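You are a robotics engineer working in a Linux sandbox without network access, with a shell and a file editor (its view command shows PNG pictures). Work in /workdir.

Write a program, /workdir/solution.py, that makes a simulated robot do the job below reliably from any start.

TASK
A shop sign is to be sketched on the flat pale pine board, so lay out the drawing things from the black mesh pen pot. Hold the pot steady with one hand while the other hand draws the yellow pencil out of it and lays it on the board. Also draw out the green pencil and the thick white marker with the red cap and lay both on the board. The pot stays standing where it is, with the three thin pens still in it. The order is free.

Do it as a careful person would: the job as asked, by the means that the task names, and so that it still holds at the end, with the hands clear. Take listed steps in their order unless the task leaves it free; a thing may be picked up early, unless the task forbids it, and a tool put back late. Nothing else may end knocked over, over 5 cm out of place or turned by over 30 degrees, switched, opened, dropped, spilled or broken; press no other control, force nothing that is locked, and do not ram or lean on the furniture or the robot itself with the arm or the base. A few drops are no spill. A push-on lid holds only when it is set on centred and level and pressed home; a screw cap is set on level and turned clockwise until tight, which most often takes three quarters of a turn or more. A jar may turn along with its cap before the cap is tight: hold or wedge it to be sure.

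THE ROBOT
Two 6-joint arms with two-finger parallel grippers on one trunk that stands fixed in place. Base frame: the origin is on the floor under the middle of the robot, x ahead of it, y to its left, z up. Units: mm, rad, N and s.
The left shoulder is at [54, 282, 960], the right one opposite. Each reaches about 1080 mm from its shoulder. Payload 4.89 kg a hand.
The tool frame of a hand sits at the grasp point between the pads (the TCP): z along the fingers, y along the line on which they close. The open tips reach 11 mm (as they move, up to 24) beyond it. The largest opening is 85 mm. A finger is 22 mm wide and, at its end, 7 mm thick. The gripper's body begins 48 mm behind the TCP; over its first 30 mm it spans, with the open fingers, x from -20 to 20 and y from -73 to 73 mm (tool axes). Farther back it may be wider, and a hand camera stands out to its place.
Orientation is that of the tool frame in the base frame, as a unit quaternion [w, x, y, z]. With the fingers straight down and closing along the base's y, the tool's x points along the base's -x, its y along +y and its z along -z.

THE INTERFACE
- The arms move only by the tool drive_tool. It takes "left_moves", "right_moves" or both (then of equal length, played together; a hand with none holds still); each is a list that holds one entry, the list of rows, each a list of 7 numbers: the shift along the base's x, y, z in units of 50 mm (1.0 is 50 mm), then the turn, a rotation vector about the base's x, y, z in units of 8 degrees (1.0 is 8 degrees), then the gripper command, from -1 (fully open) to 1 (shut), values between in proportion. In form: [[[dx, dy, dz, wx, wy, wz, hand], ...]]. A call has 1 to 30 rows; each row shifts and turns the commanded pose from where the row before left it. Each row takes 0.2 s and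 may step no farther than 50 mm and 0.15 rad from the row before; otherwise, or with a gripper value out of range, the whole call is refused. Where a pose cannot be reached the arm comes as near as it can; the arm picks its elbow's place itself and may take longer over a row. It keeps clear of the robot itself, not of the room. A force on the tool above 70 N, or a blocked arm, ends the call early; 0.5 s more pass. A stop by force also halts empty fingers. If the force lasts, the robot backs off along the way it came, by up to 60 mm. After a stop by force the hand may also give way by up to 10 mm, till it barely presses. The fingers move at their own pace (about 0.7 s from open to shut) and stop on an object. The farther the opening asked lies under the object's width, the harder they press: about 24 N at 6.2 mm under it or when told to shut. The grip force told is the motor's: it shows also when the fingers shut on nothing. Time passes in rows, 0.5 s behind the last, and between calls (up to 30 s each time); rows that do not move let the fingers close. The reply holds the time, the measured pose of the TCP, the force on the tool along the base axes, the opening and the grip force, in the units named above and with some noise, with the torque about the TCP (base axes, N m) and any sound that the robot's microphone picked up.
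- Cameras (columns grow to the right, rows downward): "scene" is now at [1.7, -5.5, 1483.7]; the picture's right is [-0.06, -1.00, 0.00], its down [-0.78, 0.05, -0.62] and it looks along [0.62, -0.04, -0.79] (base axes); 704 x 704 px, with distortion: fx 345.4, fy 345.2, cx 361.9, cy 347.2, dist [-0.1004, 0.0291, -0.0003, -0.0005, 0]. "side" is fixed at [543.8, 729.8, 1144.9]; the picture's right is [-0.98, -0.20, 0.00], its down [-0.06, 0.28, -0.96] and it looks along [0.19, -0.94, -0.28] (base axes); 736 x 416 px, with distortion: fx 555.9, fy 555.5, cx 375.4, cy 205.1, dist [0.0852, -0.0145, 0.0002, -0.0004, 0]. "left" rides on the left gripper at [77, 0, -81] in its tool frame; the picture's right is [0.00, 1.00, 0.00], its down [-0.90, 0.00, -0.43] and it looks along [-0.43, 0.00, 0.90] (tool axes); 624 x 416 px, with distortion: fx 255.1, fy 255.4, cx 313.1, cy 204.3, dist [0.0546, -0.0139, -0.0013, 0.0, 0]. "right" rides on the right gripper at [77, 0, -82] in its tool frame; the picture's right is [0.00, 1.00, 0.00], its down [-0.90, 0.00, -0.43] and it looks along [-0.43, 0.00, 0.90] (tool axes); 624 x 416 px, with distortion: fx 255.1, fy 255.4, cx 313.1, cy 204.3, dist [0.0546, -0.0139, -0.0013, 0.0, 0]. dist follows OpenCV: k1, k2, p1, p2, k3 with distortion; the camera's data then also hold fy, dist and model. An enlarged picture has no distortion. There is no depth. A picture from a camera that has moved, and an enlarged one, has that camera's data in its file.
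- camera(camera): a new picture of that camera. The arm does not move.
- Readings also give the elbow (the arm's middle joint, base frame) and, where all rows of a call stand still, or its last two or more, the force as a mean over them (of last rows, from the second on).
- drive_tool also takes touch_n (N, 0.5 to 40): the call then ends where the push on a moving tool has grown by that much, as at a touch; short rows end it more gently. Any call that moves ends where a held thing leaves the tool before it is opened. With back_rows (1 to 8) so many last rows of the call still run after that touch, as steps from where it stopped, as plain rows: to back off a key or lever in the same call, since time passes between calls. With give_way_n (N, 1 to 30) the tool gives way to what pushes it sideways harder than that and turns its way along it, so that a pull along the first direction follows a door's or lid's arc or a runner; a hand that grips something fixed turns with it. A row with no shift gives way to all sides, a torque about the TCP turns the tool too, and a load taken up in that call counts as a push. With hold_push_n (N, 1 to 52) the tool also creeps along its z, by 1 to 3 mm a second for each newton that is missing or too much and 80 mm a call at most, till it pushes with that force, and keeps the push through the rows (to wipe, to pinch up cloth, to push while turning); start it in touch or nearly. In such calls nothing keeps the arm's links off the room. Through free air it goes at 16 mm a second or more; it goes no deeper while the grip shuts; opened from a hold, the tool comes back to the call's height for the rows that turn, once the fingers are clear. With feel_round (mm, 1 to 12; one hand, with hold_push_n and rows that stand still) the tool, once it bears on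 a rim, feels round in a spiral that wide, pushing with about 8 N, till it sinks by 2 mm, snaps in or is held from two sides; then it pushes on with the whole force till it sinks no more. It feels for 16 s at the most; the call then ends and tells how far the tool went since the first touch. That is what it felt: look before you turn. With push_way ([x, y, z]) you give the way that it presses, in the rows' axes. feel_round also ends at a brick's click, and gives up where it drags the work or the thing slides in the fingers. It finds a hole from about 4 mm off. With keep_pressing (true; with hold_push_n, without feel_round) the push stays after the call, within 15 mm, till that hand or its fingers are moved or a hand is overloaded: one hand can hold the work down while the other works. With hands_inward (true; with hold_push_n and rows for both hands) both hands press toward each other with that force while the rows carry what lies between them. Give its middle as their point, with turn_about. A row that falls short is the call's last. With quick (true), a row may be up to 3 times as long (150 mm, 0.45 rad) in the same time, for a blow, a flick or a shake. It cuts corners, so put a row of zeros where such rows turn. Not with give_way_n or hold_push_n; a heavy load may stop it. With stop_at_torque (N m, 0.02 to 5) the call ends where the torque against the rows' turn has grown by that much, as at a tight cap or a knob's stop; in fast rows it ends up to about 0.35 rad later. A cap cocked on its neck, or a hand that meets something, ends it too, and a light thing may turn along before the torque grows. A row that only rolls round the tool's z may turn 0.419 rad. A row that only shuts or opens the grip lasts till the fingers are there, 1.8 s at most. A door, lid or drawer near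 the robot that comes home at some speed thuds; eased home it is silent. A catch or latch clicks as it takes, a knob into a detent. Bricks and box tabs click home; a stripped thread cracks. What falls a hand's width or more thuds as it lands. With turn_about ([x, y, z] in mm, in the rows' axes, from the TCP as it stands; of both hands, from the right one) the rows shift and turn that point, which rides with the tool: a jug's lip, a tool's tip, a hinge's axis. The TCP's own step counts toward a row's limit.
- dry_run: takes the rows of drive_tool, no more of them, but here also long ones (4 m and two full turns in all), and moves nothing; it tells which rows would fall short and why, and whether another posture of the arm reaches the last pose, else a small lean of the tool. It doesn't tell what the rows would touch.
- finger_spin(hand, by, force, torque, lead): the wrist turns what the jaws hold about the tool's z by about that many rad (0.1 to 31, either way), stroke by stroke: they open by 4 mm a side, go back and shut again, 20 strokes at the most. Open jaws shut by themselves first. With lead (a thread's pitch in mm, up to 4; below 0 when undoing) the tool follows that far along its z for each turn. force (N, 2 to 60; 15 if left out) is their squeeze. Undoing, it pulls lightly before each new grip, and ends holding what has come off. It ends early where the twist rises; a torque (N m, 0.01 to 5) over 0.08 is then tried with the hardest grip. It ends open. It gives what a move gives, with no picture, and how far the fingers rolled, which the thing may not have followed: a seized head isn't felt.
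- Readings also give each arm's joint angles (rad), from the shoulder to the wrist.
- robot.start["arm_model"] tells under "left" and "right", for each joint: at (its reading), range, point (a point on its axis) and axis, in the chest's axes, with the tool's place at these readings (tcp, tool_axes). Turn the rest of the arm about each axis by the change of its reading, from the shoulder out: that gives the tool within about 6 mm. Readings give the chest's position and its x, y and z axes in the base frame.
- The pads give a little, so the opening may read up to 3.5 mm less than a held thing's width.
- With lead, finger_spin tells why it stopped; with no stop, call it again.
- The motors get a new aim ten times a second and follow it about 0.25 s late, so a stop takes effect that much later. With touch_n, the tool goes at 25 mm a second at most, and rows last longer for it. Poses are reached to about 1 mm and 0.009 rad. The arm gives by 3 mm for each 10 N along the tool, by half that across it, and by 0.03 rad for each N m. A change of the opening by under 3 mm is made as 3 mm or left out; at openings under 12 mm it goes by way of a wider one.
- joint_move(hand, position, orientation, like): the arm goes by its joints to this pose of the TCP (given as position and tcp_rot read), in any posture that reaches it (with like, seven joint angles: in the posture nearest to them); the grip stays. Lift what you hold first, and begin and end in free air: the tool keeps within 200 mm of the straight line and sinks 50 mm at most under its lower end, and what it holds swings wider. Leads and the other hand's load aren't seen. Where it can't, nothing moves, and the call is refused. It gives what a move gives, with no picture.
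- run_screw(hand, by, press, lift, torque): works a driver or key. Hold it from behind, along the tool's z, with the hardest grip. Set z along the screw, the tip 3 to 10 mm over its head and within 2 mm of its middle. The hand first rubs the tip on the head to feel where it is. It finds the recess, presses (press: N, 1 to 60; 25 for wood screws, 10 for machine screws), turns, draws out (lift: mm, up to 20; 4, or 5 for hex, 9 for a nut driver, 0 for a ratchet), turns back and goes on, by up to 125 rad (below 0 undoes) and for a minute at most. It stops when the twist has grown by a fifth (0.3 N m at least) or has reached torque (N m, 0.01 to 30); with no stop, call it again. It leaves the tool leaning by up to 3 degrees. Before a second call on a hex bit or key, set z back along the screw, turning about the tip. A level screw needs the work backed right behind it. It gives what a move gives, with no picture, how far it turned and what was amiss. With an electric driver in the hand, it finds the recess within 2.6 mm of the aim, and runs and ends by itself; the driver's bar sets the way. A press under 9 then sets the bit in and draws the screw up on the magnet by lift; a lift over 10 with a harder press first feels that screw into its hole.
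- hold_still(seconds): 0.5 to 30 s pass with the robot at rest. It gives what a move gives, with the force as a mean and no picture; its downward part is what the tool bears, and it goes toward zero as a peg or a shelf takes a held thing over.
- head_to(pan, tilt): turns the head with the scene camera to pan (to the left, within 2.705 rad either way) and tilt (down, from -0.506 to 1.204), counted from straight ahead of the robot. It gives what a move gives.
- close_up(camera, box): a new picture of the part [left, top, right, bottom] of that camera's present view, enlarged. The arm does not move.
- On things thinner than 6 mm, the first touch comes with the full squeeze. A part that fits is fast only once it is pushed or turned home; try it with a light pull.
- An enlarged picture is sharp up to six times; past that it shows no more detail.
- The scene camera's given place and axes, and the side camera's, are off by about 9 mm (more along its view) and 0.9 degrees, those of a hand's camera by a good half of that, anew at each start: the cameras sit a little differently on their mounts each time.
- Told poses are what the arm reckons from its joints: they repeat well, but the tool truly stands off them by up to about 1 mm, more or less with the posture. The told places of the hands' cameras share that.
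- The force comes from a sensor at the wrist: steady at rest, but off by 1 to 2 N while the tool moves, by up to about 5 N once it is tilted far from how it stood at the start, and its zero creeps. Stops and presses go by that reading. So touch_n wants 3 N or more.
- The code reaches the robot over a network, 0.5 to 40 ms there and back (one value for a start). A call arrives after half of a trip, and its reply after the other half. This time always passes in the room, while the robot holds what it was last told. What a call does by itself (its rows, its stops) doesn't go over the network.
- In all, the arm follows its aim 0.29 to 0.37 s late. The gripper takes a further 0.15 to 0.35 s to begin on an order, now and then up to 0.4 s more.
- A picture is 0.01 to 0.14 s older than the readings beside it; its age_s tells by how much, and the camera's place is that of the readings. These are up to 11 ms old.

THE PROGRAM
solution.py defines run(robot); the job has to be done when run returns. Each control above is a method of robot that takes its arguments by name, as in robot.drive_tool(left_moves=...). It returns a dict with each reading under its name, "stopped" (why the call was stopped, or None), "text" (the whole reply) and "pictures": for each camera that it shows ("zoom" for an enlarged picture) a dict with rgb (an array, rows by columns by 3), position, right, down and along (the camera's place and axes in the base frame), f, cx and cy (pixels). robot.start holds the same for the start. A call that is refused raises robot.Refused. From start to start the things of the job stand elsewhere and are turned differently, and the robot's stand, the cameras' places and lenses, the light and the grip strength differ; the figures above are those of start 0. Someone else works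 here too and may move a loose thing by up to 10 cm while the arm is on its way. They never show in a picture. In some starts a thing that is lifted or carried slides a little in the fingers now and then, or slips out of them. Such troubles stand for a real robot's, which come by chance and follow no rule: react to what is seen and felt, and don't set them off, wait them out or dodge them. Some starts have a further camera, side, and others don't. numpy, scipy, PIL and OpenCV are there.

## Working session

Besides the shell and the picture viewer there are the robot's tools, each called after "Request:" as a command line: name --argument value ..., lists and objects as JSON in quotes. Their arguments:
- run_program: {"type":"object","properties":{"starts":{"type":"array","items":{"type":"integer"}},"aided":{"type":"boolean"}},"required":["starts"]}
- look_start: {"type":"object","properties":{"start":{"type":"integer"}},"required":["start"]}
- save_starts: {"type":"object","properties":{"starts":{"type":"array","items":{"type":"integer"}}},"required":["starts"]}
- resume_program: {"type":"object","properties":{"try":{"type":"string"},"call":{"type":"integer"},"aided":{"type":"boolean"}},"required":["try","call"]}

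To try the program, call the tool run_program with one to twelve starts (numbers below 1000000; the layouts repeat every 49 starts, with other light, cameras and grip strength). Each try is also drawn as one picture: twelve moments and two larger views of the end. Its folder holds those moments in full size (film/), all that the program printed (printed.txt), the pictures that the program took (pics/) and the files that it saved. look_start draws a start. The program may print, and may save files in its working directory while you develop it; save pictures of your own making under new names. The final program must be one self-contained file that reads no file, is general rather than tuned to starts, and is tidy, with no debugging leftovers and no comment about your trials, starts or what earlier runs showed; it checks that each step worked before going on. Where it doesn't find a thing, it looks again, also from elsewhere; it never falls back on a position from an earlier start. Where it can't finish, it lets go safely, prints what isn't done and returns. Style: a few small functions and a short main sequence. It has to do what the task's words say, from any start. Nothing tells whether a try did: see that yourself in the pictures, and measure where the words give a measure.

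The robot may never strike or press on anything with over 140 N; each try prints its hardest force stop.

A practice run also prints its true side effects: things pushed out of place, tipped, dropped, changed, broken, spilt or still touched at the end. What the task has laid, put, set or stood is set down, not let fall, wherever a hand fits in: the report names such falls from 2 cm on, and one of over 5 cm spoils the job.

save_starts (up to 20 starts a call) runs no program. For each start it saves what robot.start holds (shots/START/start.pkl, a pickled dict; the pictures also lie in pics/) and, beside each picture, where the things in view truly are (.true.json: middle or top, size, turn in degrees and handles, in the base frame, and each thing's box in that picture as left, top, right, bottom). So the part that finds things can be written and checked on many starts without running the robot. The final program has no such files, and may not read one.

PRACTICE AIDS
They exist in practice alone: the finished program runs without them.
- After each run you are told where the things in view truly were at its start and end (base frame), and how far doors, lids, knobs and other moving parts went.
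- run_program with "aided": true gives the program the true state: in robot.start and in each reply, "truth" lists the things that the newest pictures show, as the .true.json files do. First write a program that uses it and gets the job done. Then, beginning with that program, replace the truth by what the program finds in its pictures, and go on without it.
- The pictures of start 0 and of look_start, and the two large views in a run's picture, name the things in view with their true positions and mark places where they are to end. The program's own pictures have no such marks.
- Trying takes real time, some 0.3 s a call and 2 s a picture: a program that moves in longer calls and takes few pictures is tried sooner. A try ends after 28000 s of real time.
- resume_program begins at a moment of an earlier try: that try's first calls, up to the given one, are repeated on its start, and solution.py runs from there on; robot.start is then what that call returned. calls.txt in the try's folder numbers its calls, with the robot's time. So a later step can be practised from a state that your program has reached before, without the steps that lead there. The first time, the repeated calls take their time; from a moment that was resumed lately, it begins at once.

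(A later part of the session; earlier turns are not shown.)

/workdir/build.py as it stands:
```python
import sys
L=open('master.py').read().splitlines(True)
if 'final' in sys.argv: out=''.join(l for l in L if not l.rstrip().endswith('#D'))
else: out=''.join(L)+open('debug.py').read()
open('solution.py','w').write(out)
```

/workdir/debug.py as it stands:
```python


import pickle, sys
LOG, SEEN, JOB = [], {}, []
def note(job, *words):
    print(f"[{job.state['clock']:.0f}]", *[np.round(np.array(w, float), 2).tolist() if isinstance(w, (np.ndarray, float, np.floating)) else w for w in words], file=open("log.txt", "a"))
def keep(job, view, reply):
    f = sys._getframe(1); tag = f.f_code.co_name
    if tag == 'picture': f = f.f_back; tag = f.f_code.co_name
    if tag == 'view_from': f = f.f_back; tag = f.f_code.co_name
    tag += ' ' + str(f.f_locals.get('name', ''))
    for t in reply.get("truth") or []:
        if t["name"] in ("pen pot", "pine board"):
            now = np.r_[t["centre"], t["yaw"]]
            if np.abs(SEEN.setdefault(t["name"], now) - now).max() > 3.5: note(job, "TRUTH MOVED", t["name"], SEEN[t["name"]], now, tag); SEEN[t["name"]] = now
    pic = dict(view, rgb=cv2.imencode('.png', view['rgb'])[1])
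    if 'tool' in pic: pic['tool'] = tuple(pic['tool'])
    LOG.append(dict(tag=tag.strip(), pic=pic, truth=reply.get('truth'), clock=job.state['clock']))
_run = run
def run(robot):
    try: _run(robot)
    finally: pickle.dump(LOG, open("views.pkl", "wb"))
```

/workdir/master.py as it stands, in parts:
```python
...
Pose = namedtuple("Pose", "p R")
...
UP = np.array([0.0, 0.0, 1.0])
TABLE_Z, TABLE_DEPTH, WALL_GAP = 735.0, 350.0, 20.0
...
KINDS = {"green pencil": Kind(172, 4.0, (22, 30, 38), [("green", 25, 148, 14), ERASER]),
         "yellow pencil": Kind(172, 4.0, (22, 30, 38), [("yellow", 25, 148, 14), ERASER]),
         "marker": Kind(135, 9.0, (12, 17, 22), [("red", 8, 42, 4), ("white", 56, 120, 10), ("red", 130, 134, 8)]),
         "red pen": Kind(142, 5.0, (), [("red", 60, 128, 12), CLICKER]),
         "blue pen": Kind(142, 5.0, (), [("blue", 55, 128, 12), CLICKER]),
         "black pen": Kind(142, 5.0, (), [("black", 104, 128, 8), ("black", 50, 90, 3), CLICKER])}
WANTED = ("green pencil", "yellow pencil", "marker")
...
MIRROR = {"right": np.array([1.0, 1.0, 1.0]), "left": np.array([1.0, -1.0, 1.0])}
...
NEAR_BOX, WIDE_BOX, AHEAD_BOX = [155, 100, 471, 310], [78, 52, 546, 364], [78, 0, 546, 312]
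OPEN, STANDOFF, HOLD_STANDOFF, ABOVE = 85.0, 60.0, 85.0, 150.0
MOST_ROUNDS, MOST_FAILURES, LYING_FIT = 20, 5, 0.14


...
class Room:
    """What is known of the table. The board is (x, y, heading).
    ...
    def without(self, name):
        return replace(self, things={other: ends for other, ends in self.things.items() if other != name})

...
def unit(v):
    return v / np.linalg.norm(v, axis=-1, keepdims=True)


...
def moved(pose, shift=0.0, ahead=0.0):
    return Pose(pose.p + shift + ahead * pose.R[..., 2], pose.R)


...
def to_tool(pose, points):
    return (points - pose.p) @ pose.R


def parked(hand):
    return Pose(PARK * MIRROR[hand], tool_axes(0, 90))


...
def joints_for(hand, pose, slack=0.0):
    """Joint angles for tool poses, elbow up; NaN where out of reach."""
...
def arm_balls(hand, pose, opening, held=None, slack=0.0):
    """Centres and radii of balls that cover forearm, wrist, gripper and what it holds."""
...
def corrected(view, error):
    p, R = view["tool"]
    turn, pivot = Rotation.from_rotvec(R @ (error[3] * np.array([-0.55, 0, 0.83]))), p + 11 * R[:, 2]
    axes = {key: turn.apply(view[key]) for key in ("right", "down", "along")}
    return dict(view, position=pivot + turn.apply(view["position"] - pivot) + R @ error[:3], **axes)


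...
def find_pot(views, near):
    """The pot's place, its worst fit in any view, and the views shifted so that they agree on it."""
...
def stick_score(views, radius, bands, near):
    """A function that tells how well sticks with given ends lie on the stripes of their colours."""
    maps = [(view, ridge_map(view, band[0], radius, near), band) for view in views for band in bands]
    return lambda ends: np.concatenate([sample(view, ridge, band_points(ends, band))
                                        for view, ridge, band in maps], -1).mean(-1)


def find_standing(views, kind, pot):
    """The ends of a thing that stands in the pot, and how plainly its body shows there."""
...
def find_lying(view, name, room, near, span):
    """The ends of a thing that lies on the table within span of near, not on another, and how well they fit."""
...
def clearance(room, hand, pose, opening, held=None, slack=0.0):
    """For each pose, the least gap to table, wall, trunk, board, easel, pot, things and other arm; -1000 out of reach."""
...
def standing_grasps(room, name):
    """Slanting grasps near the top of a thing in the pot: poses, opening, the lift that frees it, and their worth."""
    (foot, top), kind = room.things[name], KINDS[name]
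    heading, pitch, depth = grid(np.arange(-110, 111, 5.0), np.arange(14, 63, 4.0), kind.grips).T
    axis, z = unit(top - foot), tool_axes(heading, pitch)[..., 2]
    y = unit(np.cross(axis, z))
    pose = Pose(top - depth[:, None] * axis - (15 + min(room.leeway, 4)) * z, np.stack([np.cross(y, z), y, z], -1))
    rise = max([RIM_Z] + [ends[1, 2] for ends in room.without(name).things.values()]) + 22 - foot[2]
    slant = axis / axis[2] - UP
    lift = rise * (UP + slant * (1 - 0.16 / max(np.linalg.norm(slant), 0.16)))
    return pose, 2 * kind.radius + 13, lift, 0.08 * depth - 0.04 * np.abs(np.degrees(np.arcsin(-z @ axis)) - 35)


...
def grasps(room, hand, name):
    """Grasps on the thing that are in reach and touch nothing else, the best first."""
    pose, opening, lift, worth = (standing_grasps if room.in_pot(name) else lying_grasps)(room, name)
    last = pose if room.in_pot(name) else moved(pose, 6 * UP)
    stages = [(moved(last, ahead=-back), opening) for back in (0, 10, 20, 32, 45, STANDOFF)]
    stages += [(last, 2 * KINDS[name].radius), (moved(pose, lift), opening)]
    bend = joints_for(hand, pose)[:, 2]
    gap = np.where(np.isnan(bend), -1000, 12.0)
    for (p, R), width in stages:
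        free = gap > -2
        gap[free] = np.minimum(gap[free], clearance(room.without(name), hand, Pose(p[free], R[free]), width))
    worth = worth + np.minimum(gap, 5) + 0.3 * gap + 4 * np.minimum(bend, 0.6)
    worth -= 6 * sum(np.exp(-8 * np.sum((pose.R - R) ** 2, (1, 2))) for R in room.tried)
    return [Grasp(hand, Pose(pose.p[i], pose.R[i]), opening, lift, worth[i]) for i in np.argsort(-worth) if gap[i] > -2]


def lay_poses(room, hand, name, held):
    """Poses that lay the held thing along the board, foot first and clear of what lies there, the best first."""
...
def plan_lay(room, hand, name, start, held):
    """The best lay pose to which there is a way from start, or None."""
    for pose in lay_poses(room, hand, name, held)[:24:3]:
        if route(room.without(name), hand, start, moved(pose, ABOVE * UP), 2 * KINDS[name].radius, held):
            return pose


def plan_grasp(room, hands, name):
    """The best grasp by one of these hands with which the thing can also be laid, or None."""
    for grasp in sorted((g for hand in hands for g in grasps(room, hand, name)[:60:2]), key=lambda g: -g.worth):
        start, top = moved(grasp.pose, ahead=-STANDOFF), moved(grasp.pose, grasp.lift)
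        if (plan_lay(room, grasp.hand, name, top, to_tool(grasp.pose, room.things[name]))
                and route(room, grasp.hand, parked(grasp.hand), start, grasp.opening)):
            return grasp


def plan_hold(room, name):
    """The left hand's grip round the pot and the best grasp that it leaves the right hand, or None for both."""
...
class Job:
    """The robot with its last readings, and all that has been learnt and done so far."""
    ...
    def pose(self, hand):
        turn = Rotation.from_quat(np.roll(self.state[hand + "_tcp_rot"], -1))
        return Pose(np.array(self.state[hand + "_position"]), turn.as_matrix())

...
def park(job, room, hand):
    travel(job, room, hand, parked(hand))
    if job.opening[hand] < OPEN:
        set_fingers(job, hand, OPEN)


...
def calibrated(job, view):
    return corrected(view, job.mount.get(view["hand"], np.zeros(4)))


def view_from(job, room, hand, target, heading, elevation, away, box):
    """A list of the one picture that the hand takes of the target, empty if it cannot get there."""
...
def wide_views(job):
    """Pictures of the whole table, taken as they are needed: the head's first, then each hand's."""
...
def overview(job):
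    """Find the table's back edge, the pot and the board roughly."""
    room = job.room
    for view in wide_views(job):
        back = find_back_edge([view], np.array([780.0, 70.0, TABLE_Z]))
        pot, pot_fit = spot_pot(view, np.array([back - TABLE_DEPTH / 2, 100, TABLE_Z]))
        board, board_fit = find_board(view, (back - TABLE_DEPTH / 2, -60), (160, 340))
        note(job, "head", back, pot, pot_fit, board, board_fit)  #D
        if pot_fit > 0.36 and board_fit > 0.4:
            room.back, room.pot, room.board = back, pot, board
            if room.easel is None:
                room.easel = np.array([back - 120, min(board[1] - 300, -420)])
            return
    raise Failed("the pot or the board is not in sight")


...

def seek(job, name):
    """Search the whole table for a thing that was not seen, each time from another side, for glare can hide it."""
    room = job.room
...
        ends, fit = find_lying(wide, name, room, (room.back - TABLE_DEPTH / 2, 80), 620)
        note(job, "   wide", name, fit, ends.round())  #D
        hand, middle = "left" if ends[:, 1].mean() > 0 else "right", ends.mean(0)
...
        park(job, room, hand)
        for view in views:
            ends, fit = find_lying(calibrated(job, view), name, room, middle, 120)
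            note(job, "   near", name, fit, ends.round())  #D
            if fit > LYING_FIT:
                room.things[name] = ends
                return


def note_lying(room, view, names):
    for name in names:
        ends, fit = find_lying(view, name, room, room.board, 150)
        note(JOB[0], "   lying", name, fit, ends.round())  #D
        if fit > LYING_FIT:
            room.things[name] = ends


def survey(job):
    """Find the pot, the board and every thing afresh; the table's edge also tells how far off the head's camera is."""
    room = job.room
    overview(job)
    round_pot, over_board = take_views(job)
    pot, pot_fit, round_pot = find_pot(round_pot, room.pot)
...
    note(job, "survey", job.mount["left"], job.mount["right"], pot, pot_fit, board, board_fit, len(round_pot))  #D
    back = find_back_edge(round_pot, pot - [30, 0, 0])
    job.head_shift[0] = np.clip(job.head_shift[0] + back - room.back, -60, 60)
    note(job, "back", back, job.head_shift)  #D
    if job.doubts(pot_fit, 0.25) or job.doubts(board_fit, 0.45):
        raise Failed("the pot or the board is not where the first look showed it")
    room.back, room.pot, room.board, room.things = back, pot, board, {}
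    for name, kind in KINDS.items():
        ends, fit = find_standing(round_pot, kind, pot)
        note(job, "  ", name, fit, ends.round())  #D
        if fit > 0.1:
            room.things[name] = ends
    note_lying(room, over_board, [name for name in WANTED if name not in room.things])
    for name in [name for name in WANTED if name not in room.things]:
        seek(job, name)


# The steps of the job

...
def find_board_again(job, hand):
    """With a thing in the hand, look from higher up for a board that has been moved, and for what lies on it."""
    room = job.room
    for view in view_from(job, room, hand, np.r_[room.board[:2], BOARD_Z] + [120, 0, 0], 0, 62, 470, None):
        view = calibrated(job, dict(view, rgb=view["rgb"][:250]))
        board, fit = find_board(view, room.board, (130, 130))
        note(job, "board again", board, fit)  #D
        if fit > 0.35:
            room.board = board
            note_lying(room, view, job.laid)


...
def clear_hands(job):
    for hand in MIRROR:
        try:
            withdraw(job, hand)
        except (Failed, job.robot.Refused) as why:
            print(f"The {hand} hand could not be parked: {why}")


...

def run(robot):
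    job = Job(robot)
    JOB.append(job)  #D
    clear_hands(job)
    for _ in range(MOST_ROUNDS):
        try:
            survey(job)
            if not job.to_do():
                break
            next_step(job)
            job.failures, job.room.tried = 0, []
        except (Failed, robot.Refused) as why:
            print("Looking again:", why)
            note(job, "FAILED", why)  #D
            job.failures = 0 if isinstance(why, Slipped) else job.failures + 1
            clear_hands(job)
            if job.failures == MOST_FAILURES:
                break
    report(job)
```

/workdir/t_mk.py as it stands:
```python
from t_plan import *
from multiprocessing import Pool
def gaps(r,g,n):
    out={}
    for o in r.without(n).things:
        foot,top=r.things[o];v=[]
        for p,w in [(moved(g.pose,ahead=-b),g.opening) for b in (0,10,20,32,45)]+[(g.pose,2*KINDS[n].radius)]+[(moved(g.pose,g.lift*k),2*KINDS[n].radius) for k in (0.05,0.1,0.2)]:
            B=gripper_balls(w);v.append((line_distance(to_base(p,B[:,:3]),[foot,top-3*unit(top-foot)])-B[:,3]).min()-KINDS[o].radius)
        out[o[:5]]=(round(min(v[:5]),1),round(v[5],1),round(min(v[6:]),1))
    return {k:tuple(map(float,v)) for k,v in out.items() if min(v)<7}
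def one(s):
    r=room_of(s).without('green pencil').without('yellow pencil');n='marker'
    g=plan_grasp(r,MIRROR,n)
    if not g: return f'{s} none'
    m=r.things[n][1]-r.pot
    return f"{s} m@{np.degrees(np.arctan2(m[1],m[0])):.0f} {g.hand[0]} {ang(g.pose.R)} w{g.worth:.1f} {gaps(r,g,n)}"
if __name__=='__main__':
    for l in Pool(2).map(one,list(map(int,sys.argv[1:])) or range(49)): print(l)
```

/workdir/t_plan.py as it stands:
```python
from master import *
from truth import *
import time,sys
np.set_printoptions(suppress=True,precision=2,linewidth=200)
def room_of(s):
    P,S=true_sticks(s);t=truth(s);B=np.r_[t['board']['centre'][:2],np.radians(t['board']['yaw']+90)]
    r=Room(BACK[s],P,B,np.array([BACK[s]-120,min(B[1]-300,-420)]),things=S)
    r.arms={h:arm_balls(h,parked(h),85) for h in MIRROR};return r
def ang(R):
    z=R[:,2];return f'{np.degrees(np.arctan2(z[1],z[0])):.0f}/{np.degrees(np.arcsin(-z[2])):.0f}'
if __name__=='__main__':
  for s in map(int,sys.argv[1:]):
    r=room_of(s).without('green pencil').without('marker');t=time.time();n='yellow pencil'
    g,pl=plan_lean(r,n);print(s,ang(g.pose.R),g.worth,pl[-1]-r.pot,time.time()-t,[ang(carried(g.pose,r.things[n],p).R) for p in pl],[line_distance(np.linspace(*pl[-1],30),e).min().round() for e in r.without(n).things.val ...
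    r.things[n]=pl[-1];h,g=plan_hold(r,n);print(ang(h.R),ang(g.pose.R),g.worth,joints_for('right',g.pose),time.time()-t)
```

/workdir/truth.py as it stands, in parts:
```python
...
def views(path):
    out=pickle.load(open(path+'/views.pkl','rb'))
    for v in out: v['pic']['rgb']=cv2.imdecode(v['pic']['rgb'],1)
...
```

```bash
cd /workdir; grep -vE "pencil|head" runs/037_start3024/log.txt | cut -c1-150; cat > t_mk2.py <<'EOF'
from t_mk import *
import pickle
r=Room(**pickle.load(open('runs/037_start3024/room.pkl','rb')));n='marker';T=room_of(35)
print({k:v.round().tolist() for k,v in T.things.items() if 'pencil' not in k})
T=T.without('green pencil').without('yellow pencil')
for hand in MIRROR:
    for g in grasps(r,hand,n)[:5]:
        lay=plan_lay(r,hand,n,moved(g.pose,g.lift),to_tool(g.pose,r.things[n])) is not None
        print(hand,ang(g.pose.R),round(g.worth,1),lay,gaps(r,g,n),'true',gaps(T,g,n))
g=plan_grasp(r,MIRROR,n);print(g.hand,ang(g.pose.R))
EOF
python3 t_mk2.py
```

```text
[225] survey [-1.36, 3.15, -0.72, -0.0] [0.43, 0.21, 1.13, 0.0] [847.14, 190.63, 735.0] 0.51 [813.49, -105.72, 1.26] 0.94 5
[225] back 925.14 [12.14, 0.0, 0.0]
[225]    marker 0.54 [[861.0, 184.0, 738.0], [864.0, 187.0, 873.0]]
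[225]    red pen 0.3 [[842.0, 210.0, 738.0], [833.0, 226.0, 879.0]]
[225]    blue pen 0.48 [[828.0, 196.0, 738.0], [810.0, 193.0, 879.0]]
[225]    black pen 0.66 [[856.0, 172.0, 738.0], [859.0, 159.0, 879.0]]
[271] survey [-1.29, 3.2, -0.73, -0.0] [0.49, 0.19, 1.2, -0.0] [847.67, 190.29, 735.0] 0.53 [813.41, -105.74, 1.26] 0.94 5
[271] back 926.67 [13.81, 0.0, 0.0]
[271]    marker 0.58 [[861.0, 184.0, 738.0], [863.0, 187.0, 873.0]]
[271]    red pen 0.31 [[842.0, 210.0, 738.0], [834.0, 225.0, 879.0]]
[271]    blue pen 0.49 [[828.0, 196.0, 738.0], [810.0, 193.0, 879.0]]
[271]    black pen 0.65 [[858.0, 173.0, 738.0], [859.0, 159.0, 879.0]]
{'marker': [[865.0, 187.0, 738.0], [865.0, 187.0, 873.0]], 'red pen': [[841.0, 210.0, 738.0], [834.0, 226.0, 879.0]], 'blue pen': [[830.0, 196.0, 738.0], [813.0, 199.0, 879.0]], 'black pen': [[856.0, 173.0, 738.0], [861.0, 158.0, 879.0]]}
right 75/38 6.6 True {'black': (6.8, 1.9, 1.9)} true {'black': (4.3, 0.1, -0.6)}
right 75/38 6.3 True {'black': (6.8, 2.0, 1.8)} true {'black': (4.2, -0.2, -0.6)}
right 75/42 6.3 True {'black': (6.8, 1.8, 1.3)} true {'black': (4.2, -0.5, -1.3)}
right 75/34 6.1 True {'black': (6.8, 1.9, 1.9)} true {'black': (4.2, -0.0, -0.3)}
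right 75/34 5.8 True {'black': (7.1, 2.0, 2.0)} true {'black': (4.6, -0.0, -0.1)}
left -65/58 6.2 True {'blue ': (2.9, 5.9, 12.4), 'black': (3.8, 3.6, 4.4)} true {'blue ': (2.9, 4.3, 11.2), 'black': (5.7, 4.9, 5.9)}
left -70/54 5.7 True {'red p': (8.4, 6.5, 11.2), 'blue ': (2.4, 6.3, 12.1), 'black': (5.8, 4.6, 5.4)} true {'red p': (8.9, 6.9, 11.5), 'blue ': (0.1, 3.0, 9.6), 'black': (7.8, 6.1, 7.0)}
left 75/46 5.3 True {'black': (6.9, 1.2, 0.9)} true {'black': (4.4, -1.2, -1.7)}
left -60/58 5.0 True {'blue ': (3.2, 5.3, 11.9), 'black': (2.0, 2.9, 3.8)} true {'blue ': (4.5, 4.9, 11.6), 'black': (3.9, 4.1, 5.1)}
left 75/46 4.6 True {'black': (7.6, 1.2, 3.8)} true {'black': (5.0, -1.3, 2.2)}
right 75/38
```

```bash
cd /workdir; cat > t_mk3.py <<'EOF'
import sys,pickle
src=open('master.py').read()
V={'base':[],
 'w':[("worth + np.minimum(gap, 5) + 0.3 * gap","worth + 2.5 * np.minimum(gap, 5) + 0.3 * gap")]}
V['fine']=V['w']+[("np.arange(-110, 111, 5.0), np.arange(14, 63, 4.0)","np.arange(-110, 111, 2.5), np.arange(14, 63, 4.0)")]
V['narrow']=V['fine']+[("return pose, 2 * kind.radius + 13, lift","return pose, 2 * kind.radius + 9, lift")]
V['shallow']=V['narrow']+[("(12, 17, 22)","(8, 12, 18)")]
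V['steep']=V['shallow']+[("np.arange(14, 63, 4.0)","np.arange(14, 71, 4.0)")]
import t_mk
from t_mk import *
def make(k):
    s=src
    for a,b in V[k]: assert a in s,a; s=s.replace(a,b)
    import types;m=types.ModuleType('m'+k);sys.modules['m'+k]=m;exec(s,m.__dict__);return m
def one(a):
    k,s=a;M=make(k);T=room_of(s).without('green pencil').without('yellow pencil');rng=np.random.default_rng(s);out=[]
    for i in range(3):
        th={n:e+np.c_[rng.normal(size=(2,2))*(i>0)*(0.7 if n=='marker' else 1.3),[0,0]] for n,e in T.things.items()}
        g=M.plan_grasp(replace(T,things=th),MIRROR,'marker')
        out.append((g.hand[0]+ang(g.pose.R),min([7]+[min(v) for v in gaps(T,g,'marker').values()])) if g else ('X',-9))
    return f"{s}:{out[0][0]} "+'/'.join(f'{o[1]:.0f}' for o in out)
if __name__=='__main__':
  with Pool(2) as P:
    for k in sys.argv[1:]: print(k.ljust(8),'  '.join(P.map(one,[(k,s) for s in (35,43,45,48,42,37,7,17)])),flush=True)
EOF
time python3 t_mk3.py base w fine narrow shallow steep
```

```text
base     35:l-60/62 4/1/4  43:l-40/46 -0/-0/-1  45:l-40/50 1/1/1  48:r55/34 4/1/4  42:l55/38 5/4/5  37:l-15/58 5/3/4  7:l70/62 6/5/6  17:l-95/62 7/7/6
w        35:l-60/62 4/1/4  43:l-40/46 -0/-0/-0  45:l-40/50 1/1/1  48:r55/34 4/1/4  42:l55/38 5/4/5  37:l-15/58 5/5/4  7:l70/62 6/5/6  17:l-95/62 7/7/6
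fine     35:l-60/62 4/2/4  43:l-42/46 0/-0/0  45:l-40/50 1/1/1  48:r55/34 4/1/4  42:l55/38 5/6/5  37:l-12/58 6/6/6  7:l68/62 5/5/5  17:l-92/62 7/6/6
narrow   35:l-60/62 4/2/5  43:l-25/50 1/1/0  45:l-40/50 2/1/1  48:r55/34 4/1/4  42:l58/38 6/6/5  37:l-12/58 6/6/6  7:l68/62 5/5/5  17:l-92/62 7/7/7
shallow  35:l-65/58 6/5/6  43:l-45/46 2/2/2  45:l-42/50 3/3/2  48:r55/34 4/2/4  42:l58/38 6/6/5  37:l-12/54 7/6/7  7:l72/54 7/7/7  17:l-92/62 7/7/7
steep    35:l-65/58 6/5/6  43:l-45/46 2/2/2  45:l-42/50 3/3/2  48:r55/34 4/2/4  42:l58/38 6/6/5  37:l-12/54 7/6/7  7:l72/54 7/7/7  17:l-100/70 7/7/7
real	1m28.742s
user	2m8.316s
sys	0m21.966s
```

```bash
cd /workdir; python3 - <<'EOF'
t=open('t_mk3.py').read()
t=t.replace("import t_mk\n",'''V['shut']=V['shallow']+[("(last, 2 * KINDS[name].radius)","(last, 2 * KINDS[name].radius - 3)")]
V['six']=V['shut']+[("(8, 12, 18)","(5, 9, 13, 18)")]
V['tips']=V['six']+[("(15 + min(room.leeway, 4))","(18 + min(room.leeway, 4))")]
V['coarse']=V['six']+[("np.arange(-110, 111, 2.5)","np.arange(-110, 111, 5.0)")]
V['wide']=V['six']+[("2 * kind.radius + 9, lift","2 * kind.radius + 13, lift")]
import t_mk
''').replace("(35,43,45,48,42,37,7,17)","(35,43,45,48,42,13)").replace("range(3)","range(5)")
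open('t_mk3.py','w').write(t)
EOF
time python3 t_mk3.py shut six tips coarse wide
```

```text
shut     35:l-65/58 6/5/6/4/5  43:l-45/46 2/2/2/2/1  45:l-42/50 3/3/2/3/2  48:r55/34 4/2/4/2/2  42:l58/38 6/6/5/6/6  13:r18/30 7/6/7/7/7
six      35:l-65/54 6/6/7/6/6  43:l-42/42 2/2/2/2/2  45:l-45/50 4/4/4/4/2  48:r55/38 5/4/4/2/4  42:l58/38 6/6/5/6/6  13:r18/30 7/6/7/7/7
tips     35:l-65/54 7/7/7/7/7  43:l-40/46 4/4/4/4/4  45:l-40/46 5/5/5/6/4  48:r55/38 5/4/5/3/4  42:l58/38 7/7/7/7/7  13:r18/30 7/7/7/7/7
coarse   35:l-65/54 6/6/6/6/5  43:l-40/42 2/2/2/2/2  45:l-45/50 4/4/4/4/2  48:r55/38 5/2/4/2/4  42:l60/42 6/6/5/6/6  13:r20/18 7/7/7/7/7
wide     35:l-65/54 6/6/7/5/6  43:l-45/42 2/2/2/2/-0  45:l-45/50 4/4/5/4/2  48:r55/38 5/4/4/2/4  42:l58/38 6/6/5/6/6  13:r15/34 7/6/7/6/7
real	2m20.511s
user	3m7.573s
sys	0m34.575s
```

```bash
cd /workdir; python3 - <<'EOF'
s=open('master.py').read()
def rep(a,b,n=1):
    global s
    assert s.count(a)==n,(a,s.count(a))
    s=s.replace(a,b)
rep("(12, 17, 22)","(6, 9, 13, 20)")
rep('''    """Slanting grasps near the top of a thing in the pot: poses, opening, the lift that frees it, and their worth."""''',
'''    """Slanting grasps near the top of a thing in the pot: poses, opening, the lift that frees it, and their worth.

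    The shallowest ones use only the fingertips, which pays where a neighbour stands close."""''')
rep('''    y = unit(np.cross(axis, z))
    pose = Pose(top - depth[:, None] * axis - (15 + min(room.leeway, 4)) * z, np.stack([np.cross(y, z), y, z], -1))
''','''    y, shallow = unit(np.cross(axis, z)), np.maximum(12 - depth, 0)
    behind = np.minimum(15 + shallow / 2 + room.leeway, 19)
    pose = Pose(top - depth[:, None] * axis - behind[:, None] * z, np.stack([np.cross(y, z), y, z], -1))
''')
rep('''    return pose, 2 * kind.radius + 13, lift, 0.08 * depth - 0.04 * np.abs(np.degrees(np.arcsin(-z @ axis)) - 35)
''','''    worth = 0.08 * depth - 0.3 * shallow - 0.04 * np.abs(np.degrees(np.arcsin(-z @ axis)) - 35)
    return pose, min(2 * kind.radius + 13, 28.0), lift, worth
''')
rep("(last, 2 * KINDS[name].radius)","(last, 2 * KINDS[name].radius - 3)")
rep("worth + np.minimum(gap, 5) + 0.3 * gap","worth + 2.5 * np.minimum(gap, 5) + 0.3 * gap")
open('master.py','w').write(s)
EOF
cat > t_mk4.py <<'EOF'
import sys,types
from t_mk import *
def make(f):
    m=types.ModuleType('m');sys.modules['m']=m;exec(open(f).read(),m.__dict__);return m
def one(s):
    res=[]
    for f in ('old/master_033.py','master.py'):
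        M=make(f);T=room_of(s);rng=np.random.default_rng(s);o=[]
        for n in WANTED:
            E=replace(T,things={k:e+np.c_[rng.normal(size=(2,2))*(0.7 if k==n else 1.2),[0,0]] for k,e in T.things.items()})
            h,g=M.plan_hold(E,n) if n=='yellow pencil' else (None,M.plan_grasp(E,MIRROR,n))
            if g:
                d=(T.things[n][1]-g.pose.p-15*g.pose.R[:,2])[2]
                hg=min(clearance(replace(T,pot=None),'left',moved(h,ahead=-b),85) for b in (0,20,40,85)) if h else 9
                o.append((min([7]+[min(v) for v in gaps(T,g,n).values()]),joints_for(g.hand,g.pose)[2],d,hg))
            else: o.append((np.nan,)*4)
            T=T.without(n)
        res.append(o)
    return res
if __name__=='__main__':
    R=np.array(Pool(2).map(one,range(49)));np.save('mk4.npy',R)
    for v in (0,1):
        for i,n in enumerate(WANTED):
            a=R[:,v,i];low=lambda c,k=6:' '.join(f'{s}:{a[s,c]:.{1+(c==1)}f}' for s in np.argsort(a[:,c])[:k])
            print('old new'.split()[v],n[:6],'none',np.where(np.isnan(a[:,0]))[0],'| gap',low(0),'| bend',low(1,3),'| depth',low(2,8) if i==2 else low(3,4) if i==1 else '')
EOF
time python3 t_mk4.py
```

```text
Still running in the background as job /tmp/bash_jobs.1000/a5d97c86a9c8 (pid 10172).
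```

```bash
cat /tmp/bash_jobs.1000/a5d97c86a9c8/stdout
```

```text
old green  none [] | gap 48:4.9 0:7.0 2:7.0 1:7.0 4:7.0 5:7.0 | bend 33:0.68 8:0.68 47:0.68 | depth 
old yellow none [32 42] | gap 37:5.0 36:7.0 0:7.0 25:7.0 26:7.0 27:7.0 | bend 18:0.44 37:0.56 3:0.58 | depth 12:6.7 30:7.2 20:7.2 17:7.4
old marker none [] | gap 43:0.2 48:1.3 45:1.4 35:2.5 12:3.1 29:3.2 | bend 12:0.64 9:0.74 47:0.75 | depth 40:12.0 24:12.0 23:12.0 37:12.0 10:12.0 5:12.0 28:12.0 47:12.0
new green  none [] | gap 48:4.9 0:7.0 2:7.0 1:7.0 4:7.0 5:7.0 | bend 33:0.68 8:0.68 47:0.68 | depth 
new yellow none [32 42] | gap 37:4.9 36:7.0 0:7.0 25:7.0 26:7.0 27:7.0 | bend 18:0.44 3:0.58 37:0.59 | depth 12:6.7 30:7.2 17:7.4 29:7.5
new marker none [] | gap 48:1.8 12:3.2 43:3.5 45:4.7 29:4.9 35:5.3 | bend 12:0.64 47:0.75 16:0.79 | depth 45:3.7 43:3.8 23:7.7 10:7.7 47:7.7 25:7.7 35:7.7 7:7.7
```

```bash
cd /workdir; sed -i 's/(6, 9, 13, 20)/(6, 9, 12, 19)/' master.py; cat > t_mk5.py <<'EOF'
from t_mk import *
for s in (48,12):
    r=room_of(s).without('green pencil').without('yellow pencil');n='marker';print(s,r.pot,r.back,r.board)
    for hand in MIRROR:
        G=grasps(r,hand,n);seen=set()
        for g in G[:200]:
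            key=round(np.degrees(np.arctan2(g.pose.R[1,2],g.pose.R[0,2]))/15)
            if key in seen: continue
            seen.add(key);held=to_tool(g.pose,r.things[n])
            print(' ',hand,ang(g.pose.R),round(g.worth,1),held[1].round(),len(lay_poses(r,hand,n,held)),gaps(r,g,n))
EOF
python3 t_mk5.py
```

```text
48 [887.  77. 735.] 928 [ 741.  -168.     1.4]
  right 55/34 10.7 [-16.  -0.   4.] 239 {'black': (7.9, 3.8, 3.9)}
  right 50/34 6.9 [-16.   0.   4.] 239 {'black': (5.5, 2.4, 1.6)}
  right 25/50 -3.8 [-4.  0. 13.] 129 {'black': (-1.5, -0.9, 3.5)}
  left 55/46 7.8 [-13.   0.   1.] 185 {'black': (8.1, 3.1, 3.9)}
  left 50/42 5.4 [-4.  0. 14.] 174 {'black': (7.4, 2.9, 7.2)}
  left -45/46 0.5 [-6. -0. 10.] 181 {'red p': (-0.5, 0.8, 7.7), 'black': (-0.5, 3.3, 4.3)}
  left -60/42 -1.2 [-9.  0.  7.] 181 {'red p': (-1.5, 0.2, 3.3), 'blue ': (-0.7, 3.6, 6.2), 'black': (0.3, 5.1, 5.8)}
  left 25/50 -3.8 [-4.  0. 13.] 188 {'black': (-1.5, -0.9, 3.5)}
  left -35/42 -4.3 [-4. -0. 14.] 174 {'red p': (-0.4, -0.7, 7.4), 'black': (-1.8, 2.7, 3.7)}
12 [913. 123. 735.] 978 [ 794.   -144.      1.64]
  right 80/42 14.8 [-4. -0. 14.] 142 {'black': (5.2, 7.0, 7.8)}
  right 65/30 9.5 [-5.  0. 15.] 181 {'black': (3.1, 6.9, 7.9)}
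  right 50/22 8.3 [-6.  0. 16.] 223 {'black': (2.8, 5.7, 6.2)}
  left -50/62 16.4 [-6.  0.  4.] 164 {'black': (10.8, 6.6, 11.2)}
  left -55/62 16.2 [-6. -0.  4.] 164 {'black': (10.3, 6.1, 10.8)}
  left -35/62 14.1 [-3. -0. 13.] 162 {'black': (7.6, 5.7, 9.5)}
  left -70/62 14.0 [-3. -0. 13.] 162 {'black': (7.1, 5.3, 9.2)}
  left 55/42 6.5 [-4.  0. 14.] 205 {'black': (2.0, 6.3, 6.9)}
  left -20/62 6.2 [-3. -0. 13.] 162 {'black': (2.2, 2.6, 6.4)}
  left 50/42 6.1 [-4.  0. 14.] 205 {'black': (1.9, 5.1, 5.8)}
```

```bash
cd /workdir; python3 - <<'EOF'
s=open('master.py').read()
def rep(a,b,n=1):
    global s
    assert s.count(a)==n,(a,s.count(a))
    s=s.replace(a,b)
rep("np.arange(-110, 111, 5.0), np.arange(14, 63, 4.0)","np.arange(-110, 111, 20 / kind.radius), np.arange(14, 63, 4.0)")
rep("grasps(room, hand, name)[:60:2]","grasps(room, hand, name)[:120:3]")
open('master.py','w').write(s)
s=s[:s.index('def run(robot):')]+'''
def run(robot):
    job=Job(robot);JOB.append(job);clear_hands(job)
    job.room.arms={h:arm_balls(h,parked(h),85) for h in MIRROR}
    survey(job)
'''+open('debug.py').read()
open('solution.py','w').write(s)
EOF
grep head_to runs/033_start3024/calls.txt | sed -n 5p
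```

```text
126 281.1 s head_to
```

Request:
resume_program --try "033_start3024" --call 125

```text
start 3024: the program ran to its end; ended at 326 s after 27 calls; force stops 0; side effects: pot of pens pen3 was pushed out of place; picture: runs/038_start3024/film.png
truly, at the start (base frame, mm): pen pot middle [849.0, 192.0, 784.0], turned 171.0 degrees; pencil middle [829.0, 167.0, 824.0], turned 52.0 degrees; pine board middle [813.0, -107.0, 745.0], turned -18.0 degrees; pencil middle [869.0, 217.0, 824.0], turned -127.0 degrees; marker pen middle [865.0, 187.0, 806.0], turned -82.0 degrees; pen middle [821.0, 197.0, 810.0], turned -7.0 degrees; pen middle [838.0, 218.0, 810.0], turned -69.0 degrees; pen middle [859.0, 165.0, 810.0], turned 107.0 degrees; earring card middle [906.0, 420.0, 1306.0], turned -90.0 degrees; table easel middle [808.0, -520.0, 938.0], turned -138.0 degrees
truly, at the end (base frame, mm): pen pot middle [849.0, 192.0, 784.0], turned 171.0 degrees; pencil middle [872.0, -122.0, 759.0], turned -102.0 degrees; pine board middle [813.0, -107.0, 745.0], turned -18.0 degrees; pencil middle [760.0, -90.0, 759.0], turned 64.0 degrees; marker pen middle [821.0, -106.0, 763.0], turned -107.0 degrees; table easel middle [808.0, -520.0, 938.0], turned -138.0 degrees
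```

```bash
cd /workdir; cat > t_ph.py <<'EOF'
from t_plan import *
import re,glob
from multiprocessing import Pool
def one(f):
    out=[];L=open(f).read().splitlines();s=[l for l in L if '] survey' in l]
    g=lambda l,i:np.array(eval(re.findall(r'\[[-0-9., ]+\]',l)[i]))
    V=views(f[:-8]);groups=[];cur=[]
    for v in V+[dict(tag='')]:
        if v['tag']=='take_views': cur.append(v)
        elif cur: groups.append(cur[:-1]);cur=[]
    if len(groups)!=len(s): return out
    for k,(G,l,b) in enumerate(list(zip(groups,s,' \n'.join(L).split('] survey')[1:]))[:6]):
        vs=[corrected(dict(v['pic'],tool=Pose(*v['pic']['tool'])),g(l,1 if v['pic']['hand']=='left' else 2)) for v in G]
        pot,_,vs=find_pot(vs,g(l,3))
        for n,kind in KINDS.items():
            m=re.search(r'\]    '+n+r' ([0-9.]+) (\[\[.*\]\])',b)
            if not m: continue
            e=np.array(eval(m.group(2)));band=[max(kind.bands,key=lambda band:band[3])]
            per=[float(stick_score([v],kind.radius,band,pot+98*UP)(e)) for v in vs]
            out.append((f[5:-8],k,n,float(m.group(1)),round(np.median(per),2).item(),np.round(per,2).tolist()))
    return out
if __name__=='__main__':
    fs=sorted(glob.glob('runs/019*/log.txt')+glob.glob('runs/02[0789]*/log.txt')+glob.glob('runs/038*/log.txt'))
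    R=sum(Pool(2).map(one,fs),[])
    for n in KINDS:
        Q=sorted([r for r in R if r[2]==n],key=lambda r:r[3]);lo=[r for r in Q if r[3]<0.16];hi=[r for r in Q if r[3]>=0.16]
        print(n,len(lo),len(hi),'max median of low',max([0]+[r[4] for r in lo]),'min medians of high',sorted(r[4] for r in hi)[:5])
        for r in lo[-2:]+hi[:2]: print('   ',r[:2],r[3:])
EOF
time python3 t_ph.py
```

```text
green pencil 175 48 max median of low 0 min medians of high [0.02, 0.15, 0.22, 0.22, 0.27]
    ('029_start2004', 3) (0.01, 0.0, [0.0, 0.0, 0.04, 0.0, 0.0])
    ('029_start2006', 2) (0.01, 0.0, [0.0, 0.0, 0.04, 0.0, 0.0])
    ('019_start146', 0) (0.23, 0.22, [0.02, 0.29, 0.56, 0.22, 0.09])
    ('028_start522', 0) (0.25, 0.15, [0.15, 0.33, 0.53, 0.15, 0.11])
yellow pencil 70 153 max median of low 0 min medians of high [0.17, 0.18, 0.19, 0.2, 0.2]
    ('029_start2004', 2) (0.01, 0.0, [0.0, 0.0, 0.03, 0.0, 0.0])
    ('038_start3024', 0) (0.01, 0.0, [0.0, 0.0, 0.05, 0.0, 0.0])
    ('020_start91', 0) (0.24, 0.2, [0.2, 0.2, 0.59, 0.16, 0.04])
    ('027_start1061', 3) (0.24, 0.26, [0.28, 0.23, 0.31, 0.26, 0.09])
marker 89 134 max median of low 0.07 min medians of high [0.38, 0.39, 0.4, 0.4, 0.41]
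    ('027_start277', 4) (0.06, 0.05, [0.06, 0.0, 0.06, 0.05, 0.05])
    ('038_start3024', 0) (0.08, 0.07, [0.09, 0.14, 0.06, 0.07, 0.04])
    ('028_start1047', 1) (0.34, 0.4, [0.14, 0.4, 0.64, 0.49, 0.05])
    ('029_start1047', 0) (0.34, 0.39, [0.14, 0.39, 0.64, 0.5, 0.07])
red pen 0 223 max median of low 0 min medians of high [0.16, 0.23, 0.23, 0.24, 0.24]
    ('038_start3024', 0) (0.18, 0.16, [0.08, 0.23, 0.16, 0.31, 0.13])
    ('019_start146', 3) (0.22, 0.24, [0.0, 0.33, 0.46, 0.09, 0.24])
blue pen 0 223 max median of low 0 min medians of high [0.27, 0.29, 0.3, 0.32, 0.32]
    ('027_start179', 4) (0.31, 0.32, [0.32, 0.3, 0.0, 0.55, 0.6])
    ('027_start179', 2) (0.34, 0.27, [0.05, 0.27, 0.0, 0.44, 0.42])
black pen 0 223 max median of low 0 min medians of high [0.2, 0.21, 0.22, 0.22, 0.22]
    ('027_start179', 4) (0.23, 0.24, [0.1, 0.52, 0.44, 0.24, 0.07])
    ('027_start1061', 1) (0.25, 0.22, [0.17, 0.35, 0.19, 0.22, 0.23])
real	1m1.947s
user	1m40.986s
sys	0m12.272s
```

```bash
cd /workdir; python3 - <<'EOF'
s=open('master.py').read()
def rep(a,b,n=1):
    global s
    assert s.count(a)==n,(a,s.count(a))
    s=s.replace(a,b)
old=s[s.index('def seek('):s.index('def survey(')]
rep(old,'''def note_lying(room, view, name, near, span):
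    """Record the thing if the view shows it lying near there; tells whether it does."""
    ends, fit = find_lying(view, name, room, near, span)
    note(JOB[0], "   lying", name, fit, ends.round())  #D
    if fit > LYING_FIT:
        room.things[name] = ends
    return fit > LYING_FIT


def seek(job, name):
    """Search the whole table for a thing that was not seen, each time from another side, for glare can hide it."""
    room = job.room
    for wide, (heading, elevation) in zip(wide_views(job), ((20, 70), (-10, 52), (60, 55))):
        ends, fit = find_lying(wide, name, room, (room.back - TABLE_DEPTH / 2, 80), 620)
        note(job, "   wide", name, fit, ends.round())  #D
        hand, middle = "left" if ends[:, 1].mean() > 0 else "right", ends.mean(0)
        views = view_from(job, room, hand, middle, heading * MIRROR[hand][1], elevation, 280, WIDE_BOX) if fit > 0.05 else []
        park(job, room, hand)
        if any(note_lying(room, calibrated(job, view), name, middle, 120) for view in views):
            return


def find_things(job, round_pot, over_board):
    """Find each thing in the pot; what shows there faintly or not at all is looked for on the board and the table."""
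    room = job.room
    standing = {name: find_standing(round_pot, kind, room.pot) for name, kind in KINDS.items()}
    for name, (ends, fit) in standing.items(): note(job, "  ", name, fit, ends.round())  #D
    room.things = {name: ends for name, (ends, fit) in standing.items() if fit > FAINT_FIT}
    for name in WANTED:
        if standing[name][1] < PLAIN_FIT and not note_lying(room, over_board, name, room.board, 150):
            seek(job, name)


''')
old=s[s.index('    room.back, room.pot, room.board, room.things = back'):s.index('# The steps of the job')]
rep(old,'''    room.back, room.pot, room.board = back, pot, board
    find_things(job, round_pot, over_board)


''')
rep('''            note_lying(room, view, job.laid)
''','''            for name in job.laid:
                note_lying(room, view, name, board, 150)
''')
rep("MOST_ROUNDS, MOST_FAILURES, LYING_FIT = 20, 5, 0.14\n","FAINT_FIT, PLAIN_FIT, LYING_FIT = 0.1, 0.2, 0.14\nMOST_ROUNDS, MOST_FAILURES = 20, 5\n")
open('master.py','w').write(s)
EOF
python3 build.py; python3 -c "import solution"; awk 'length>125' master.py; sed -n '/^def survey/,/^# The steps/p' master.py
```

```text
    note(job, "plan", name, grasp.hand, grasp.pose.p, grasp.pose.R[:, 2], np.degrees(np.arcsin(grasp.pose.R[2, 1])), grasp.worth, hold and hold.R[:, 2])  #D
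def survey(job):
    """Find the pot, the board and every thing afresh; the table's edge also tells how far off the head's camera is."""
    room = job.room
    overview(job)
    round_pot, over_board = take_views(job)
    pot, pot_fit, round_pot = find_pot(round_pot, room.pot)
    board, board_fit = find_board(over_board, room.board, (75, 55))
    note(job, "survey", job.mount["left"], job.mount["right"], pot, pot_fit, board, board_fit, len(round_pot))  #D
    back = find_back_edge(round_pot, pot - [30, 0, 0])
    job.head_shift[0] = np.clip(job.head_shift[0] + back - room.back, -60, 60)
    note(job, "back", back, job.head_shift)  #D
    if job.doubts(pot_fit, 0.25) or job.doubts(board_fit, 0.45):
        raise Failed("the pot or the board is not where the first look showed it")
    room.back, room.pot, room.board = back, pot, board
    find_things(job, round_pot, over_board)


# The steps of the job
```

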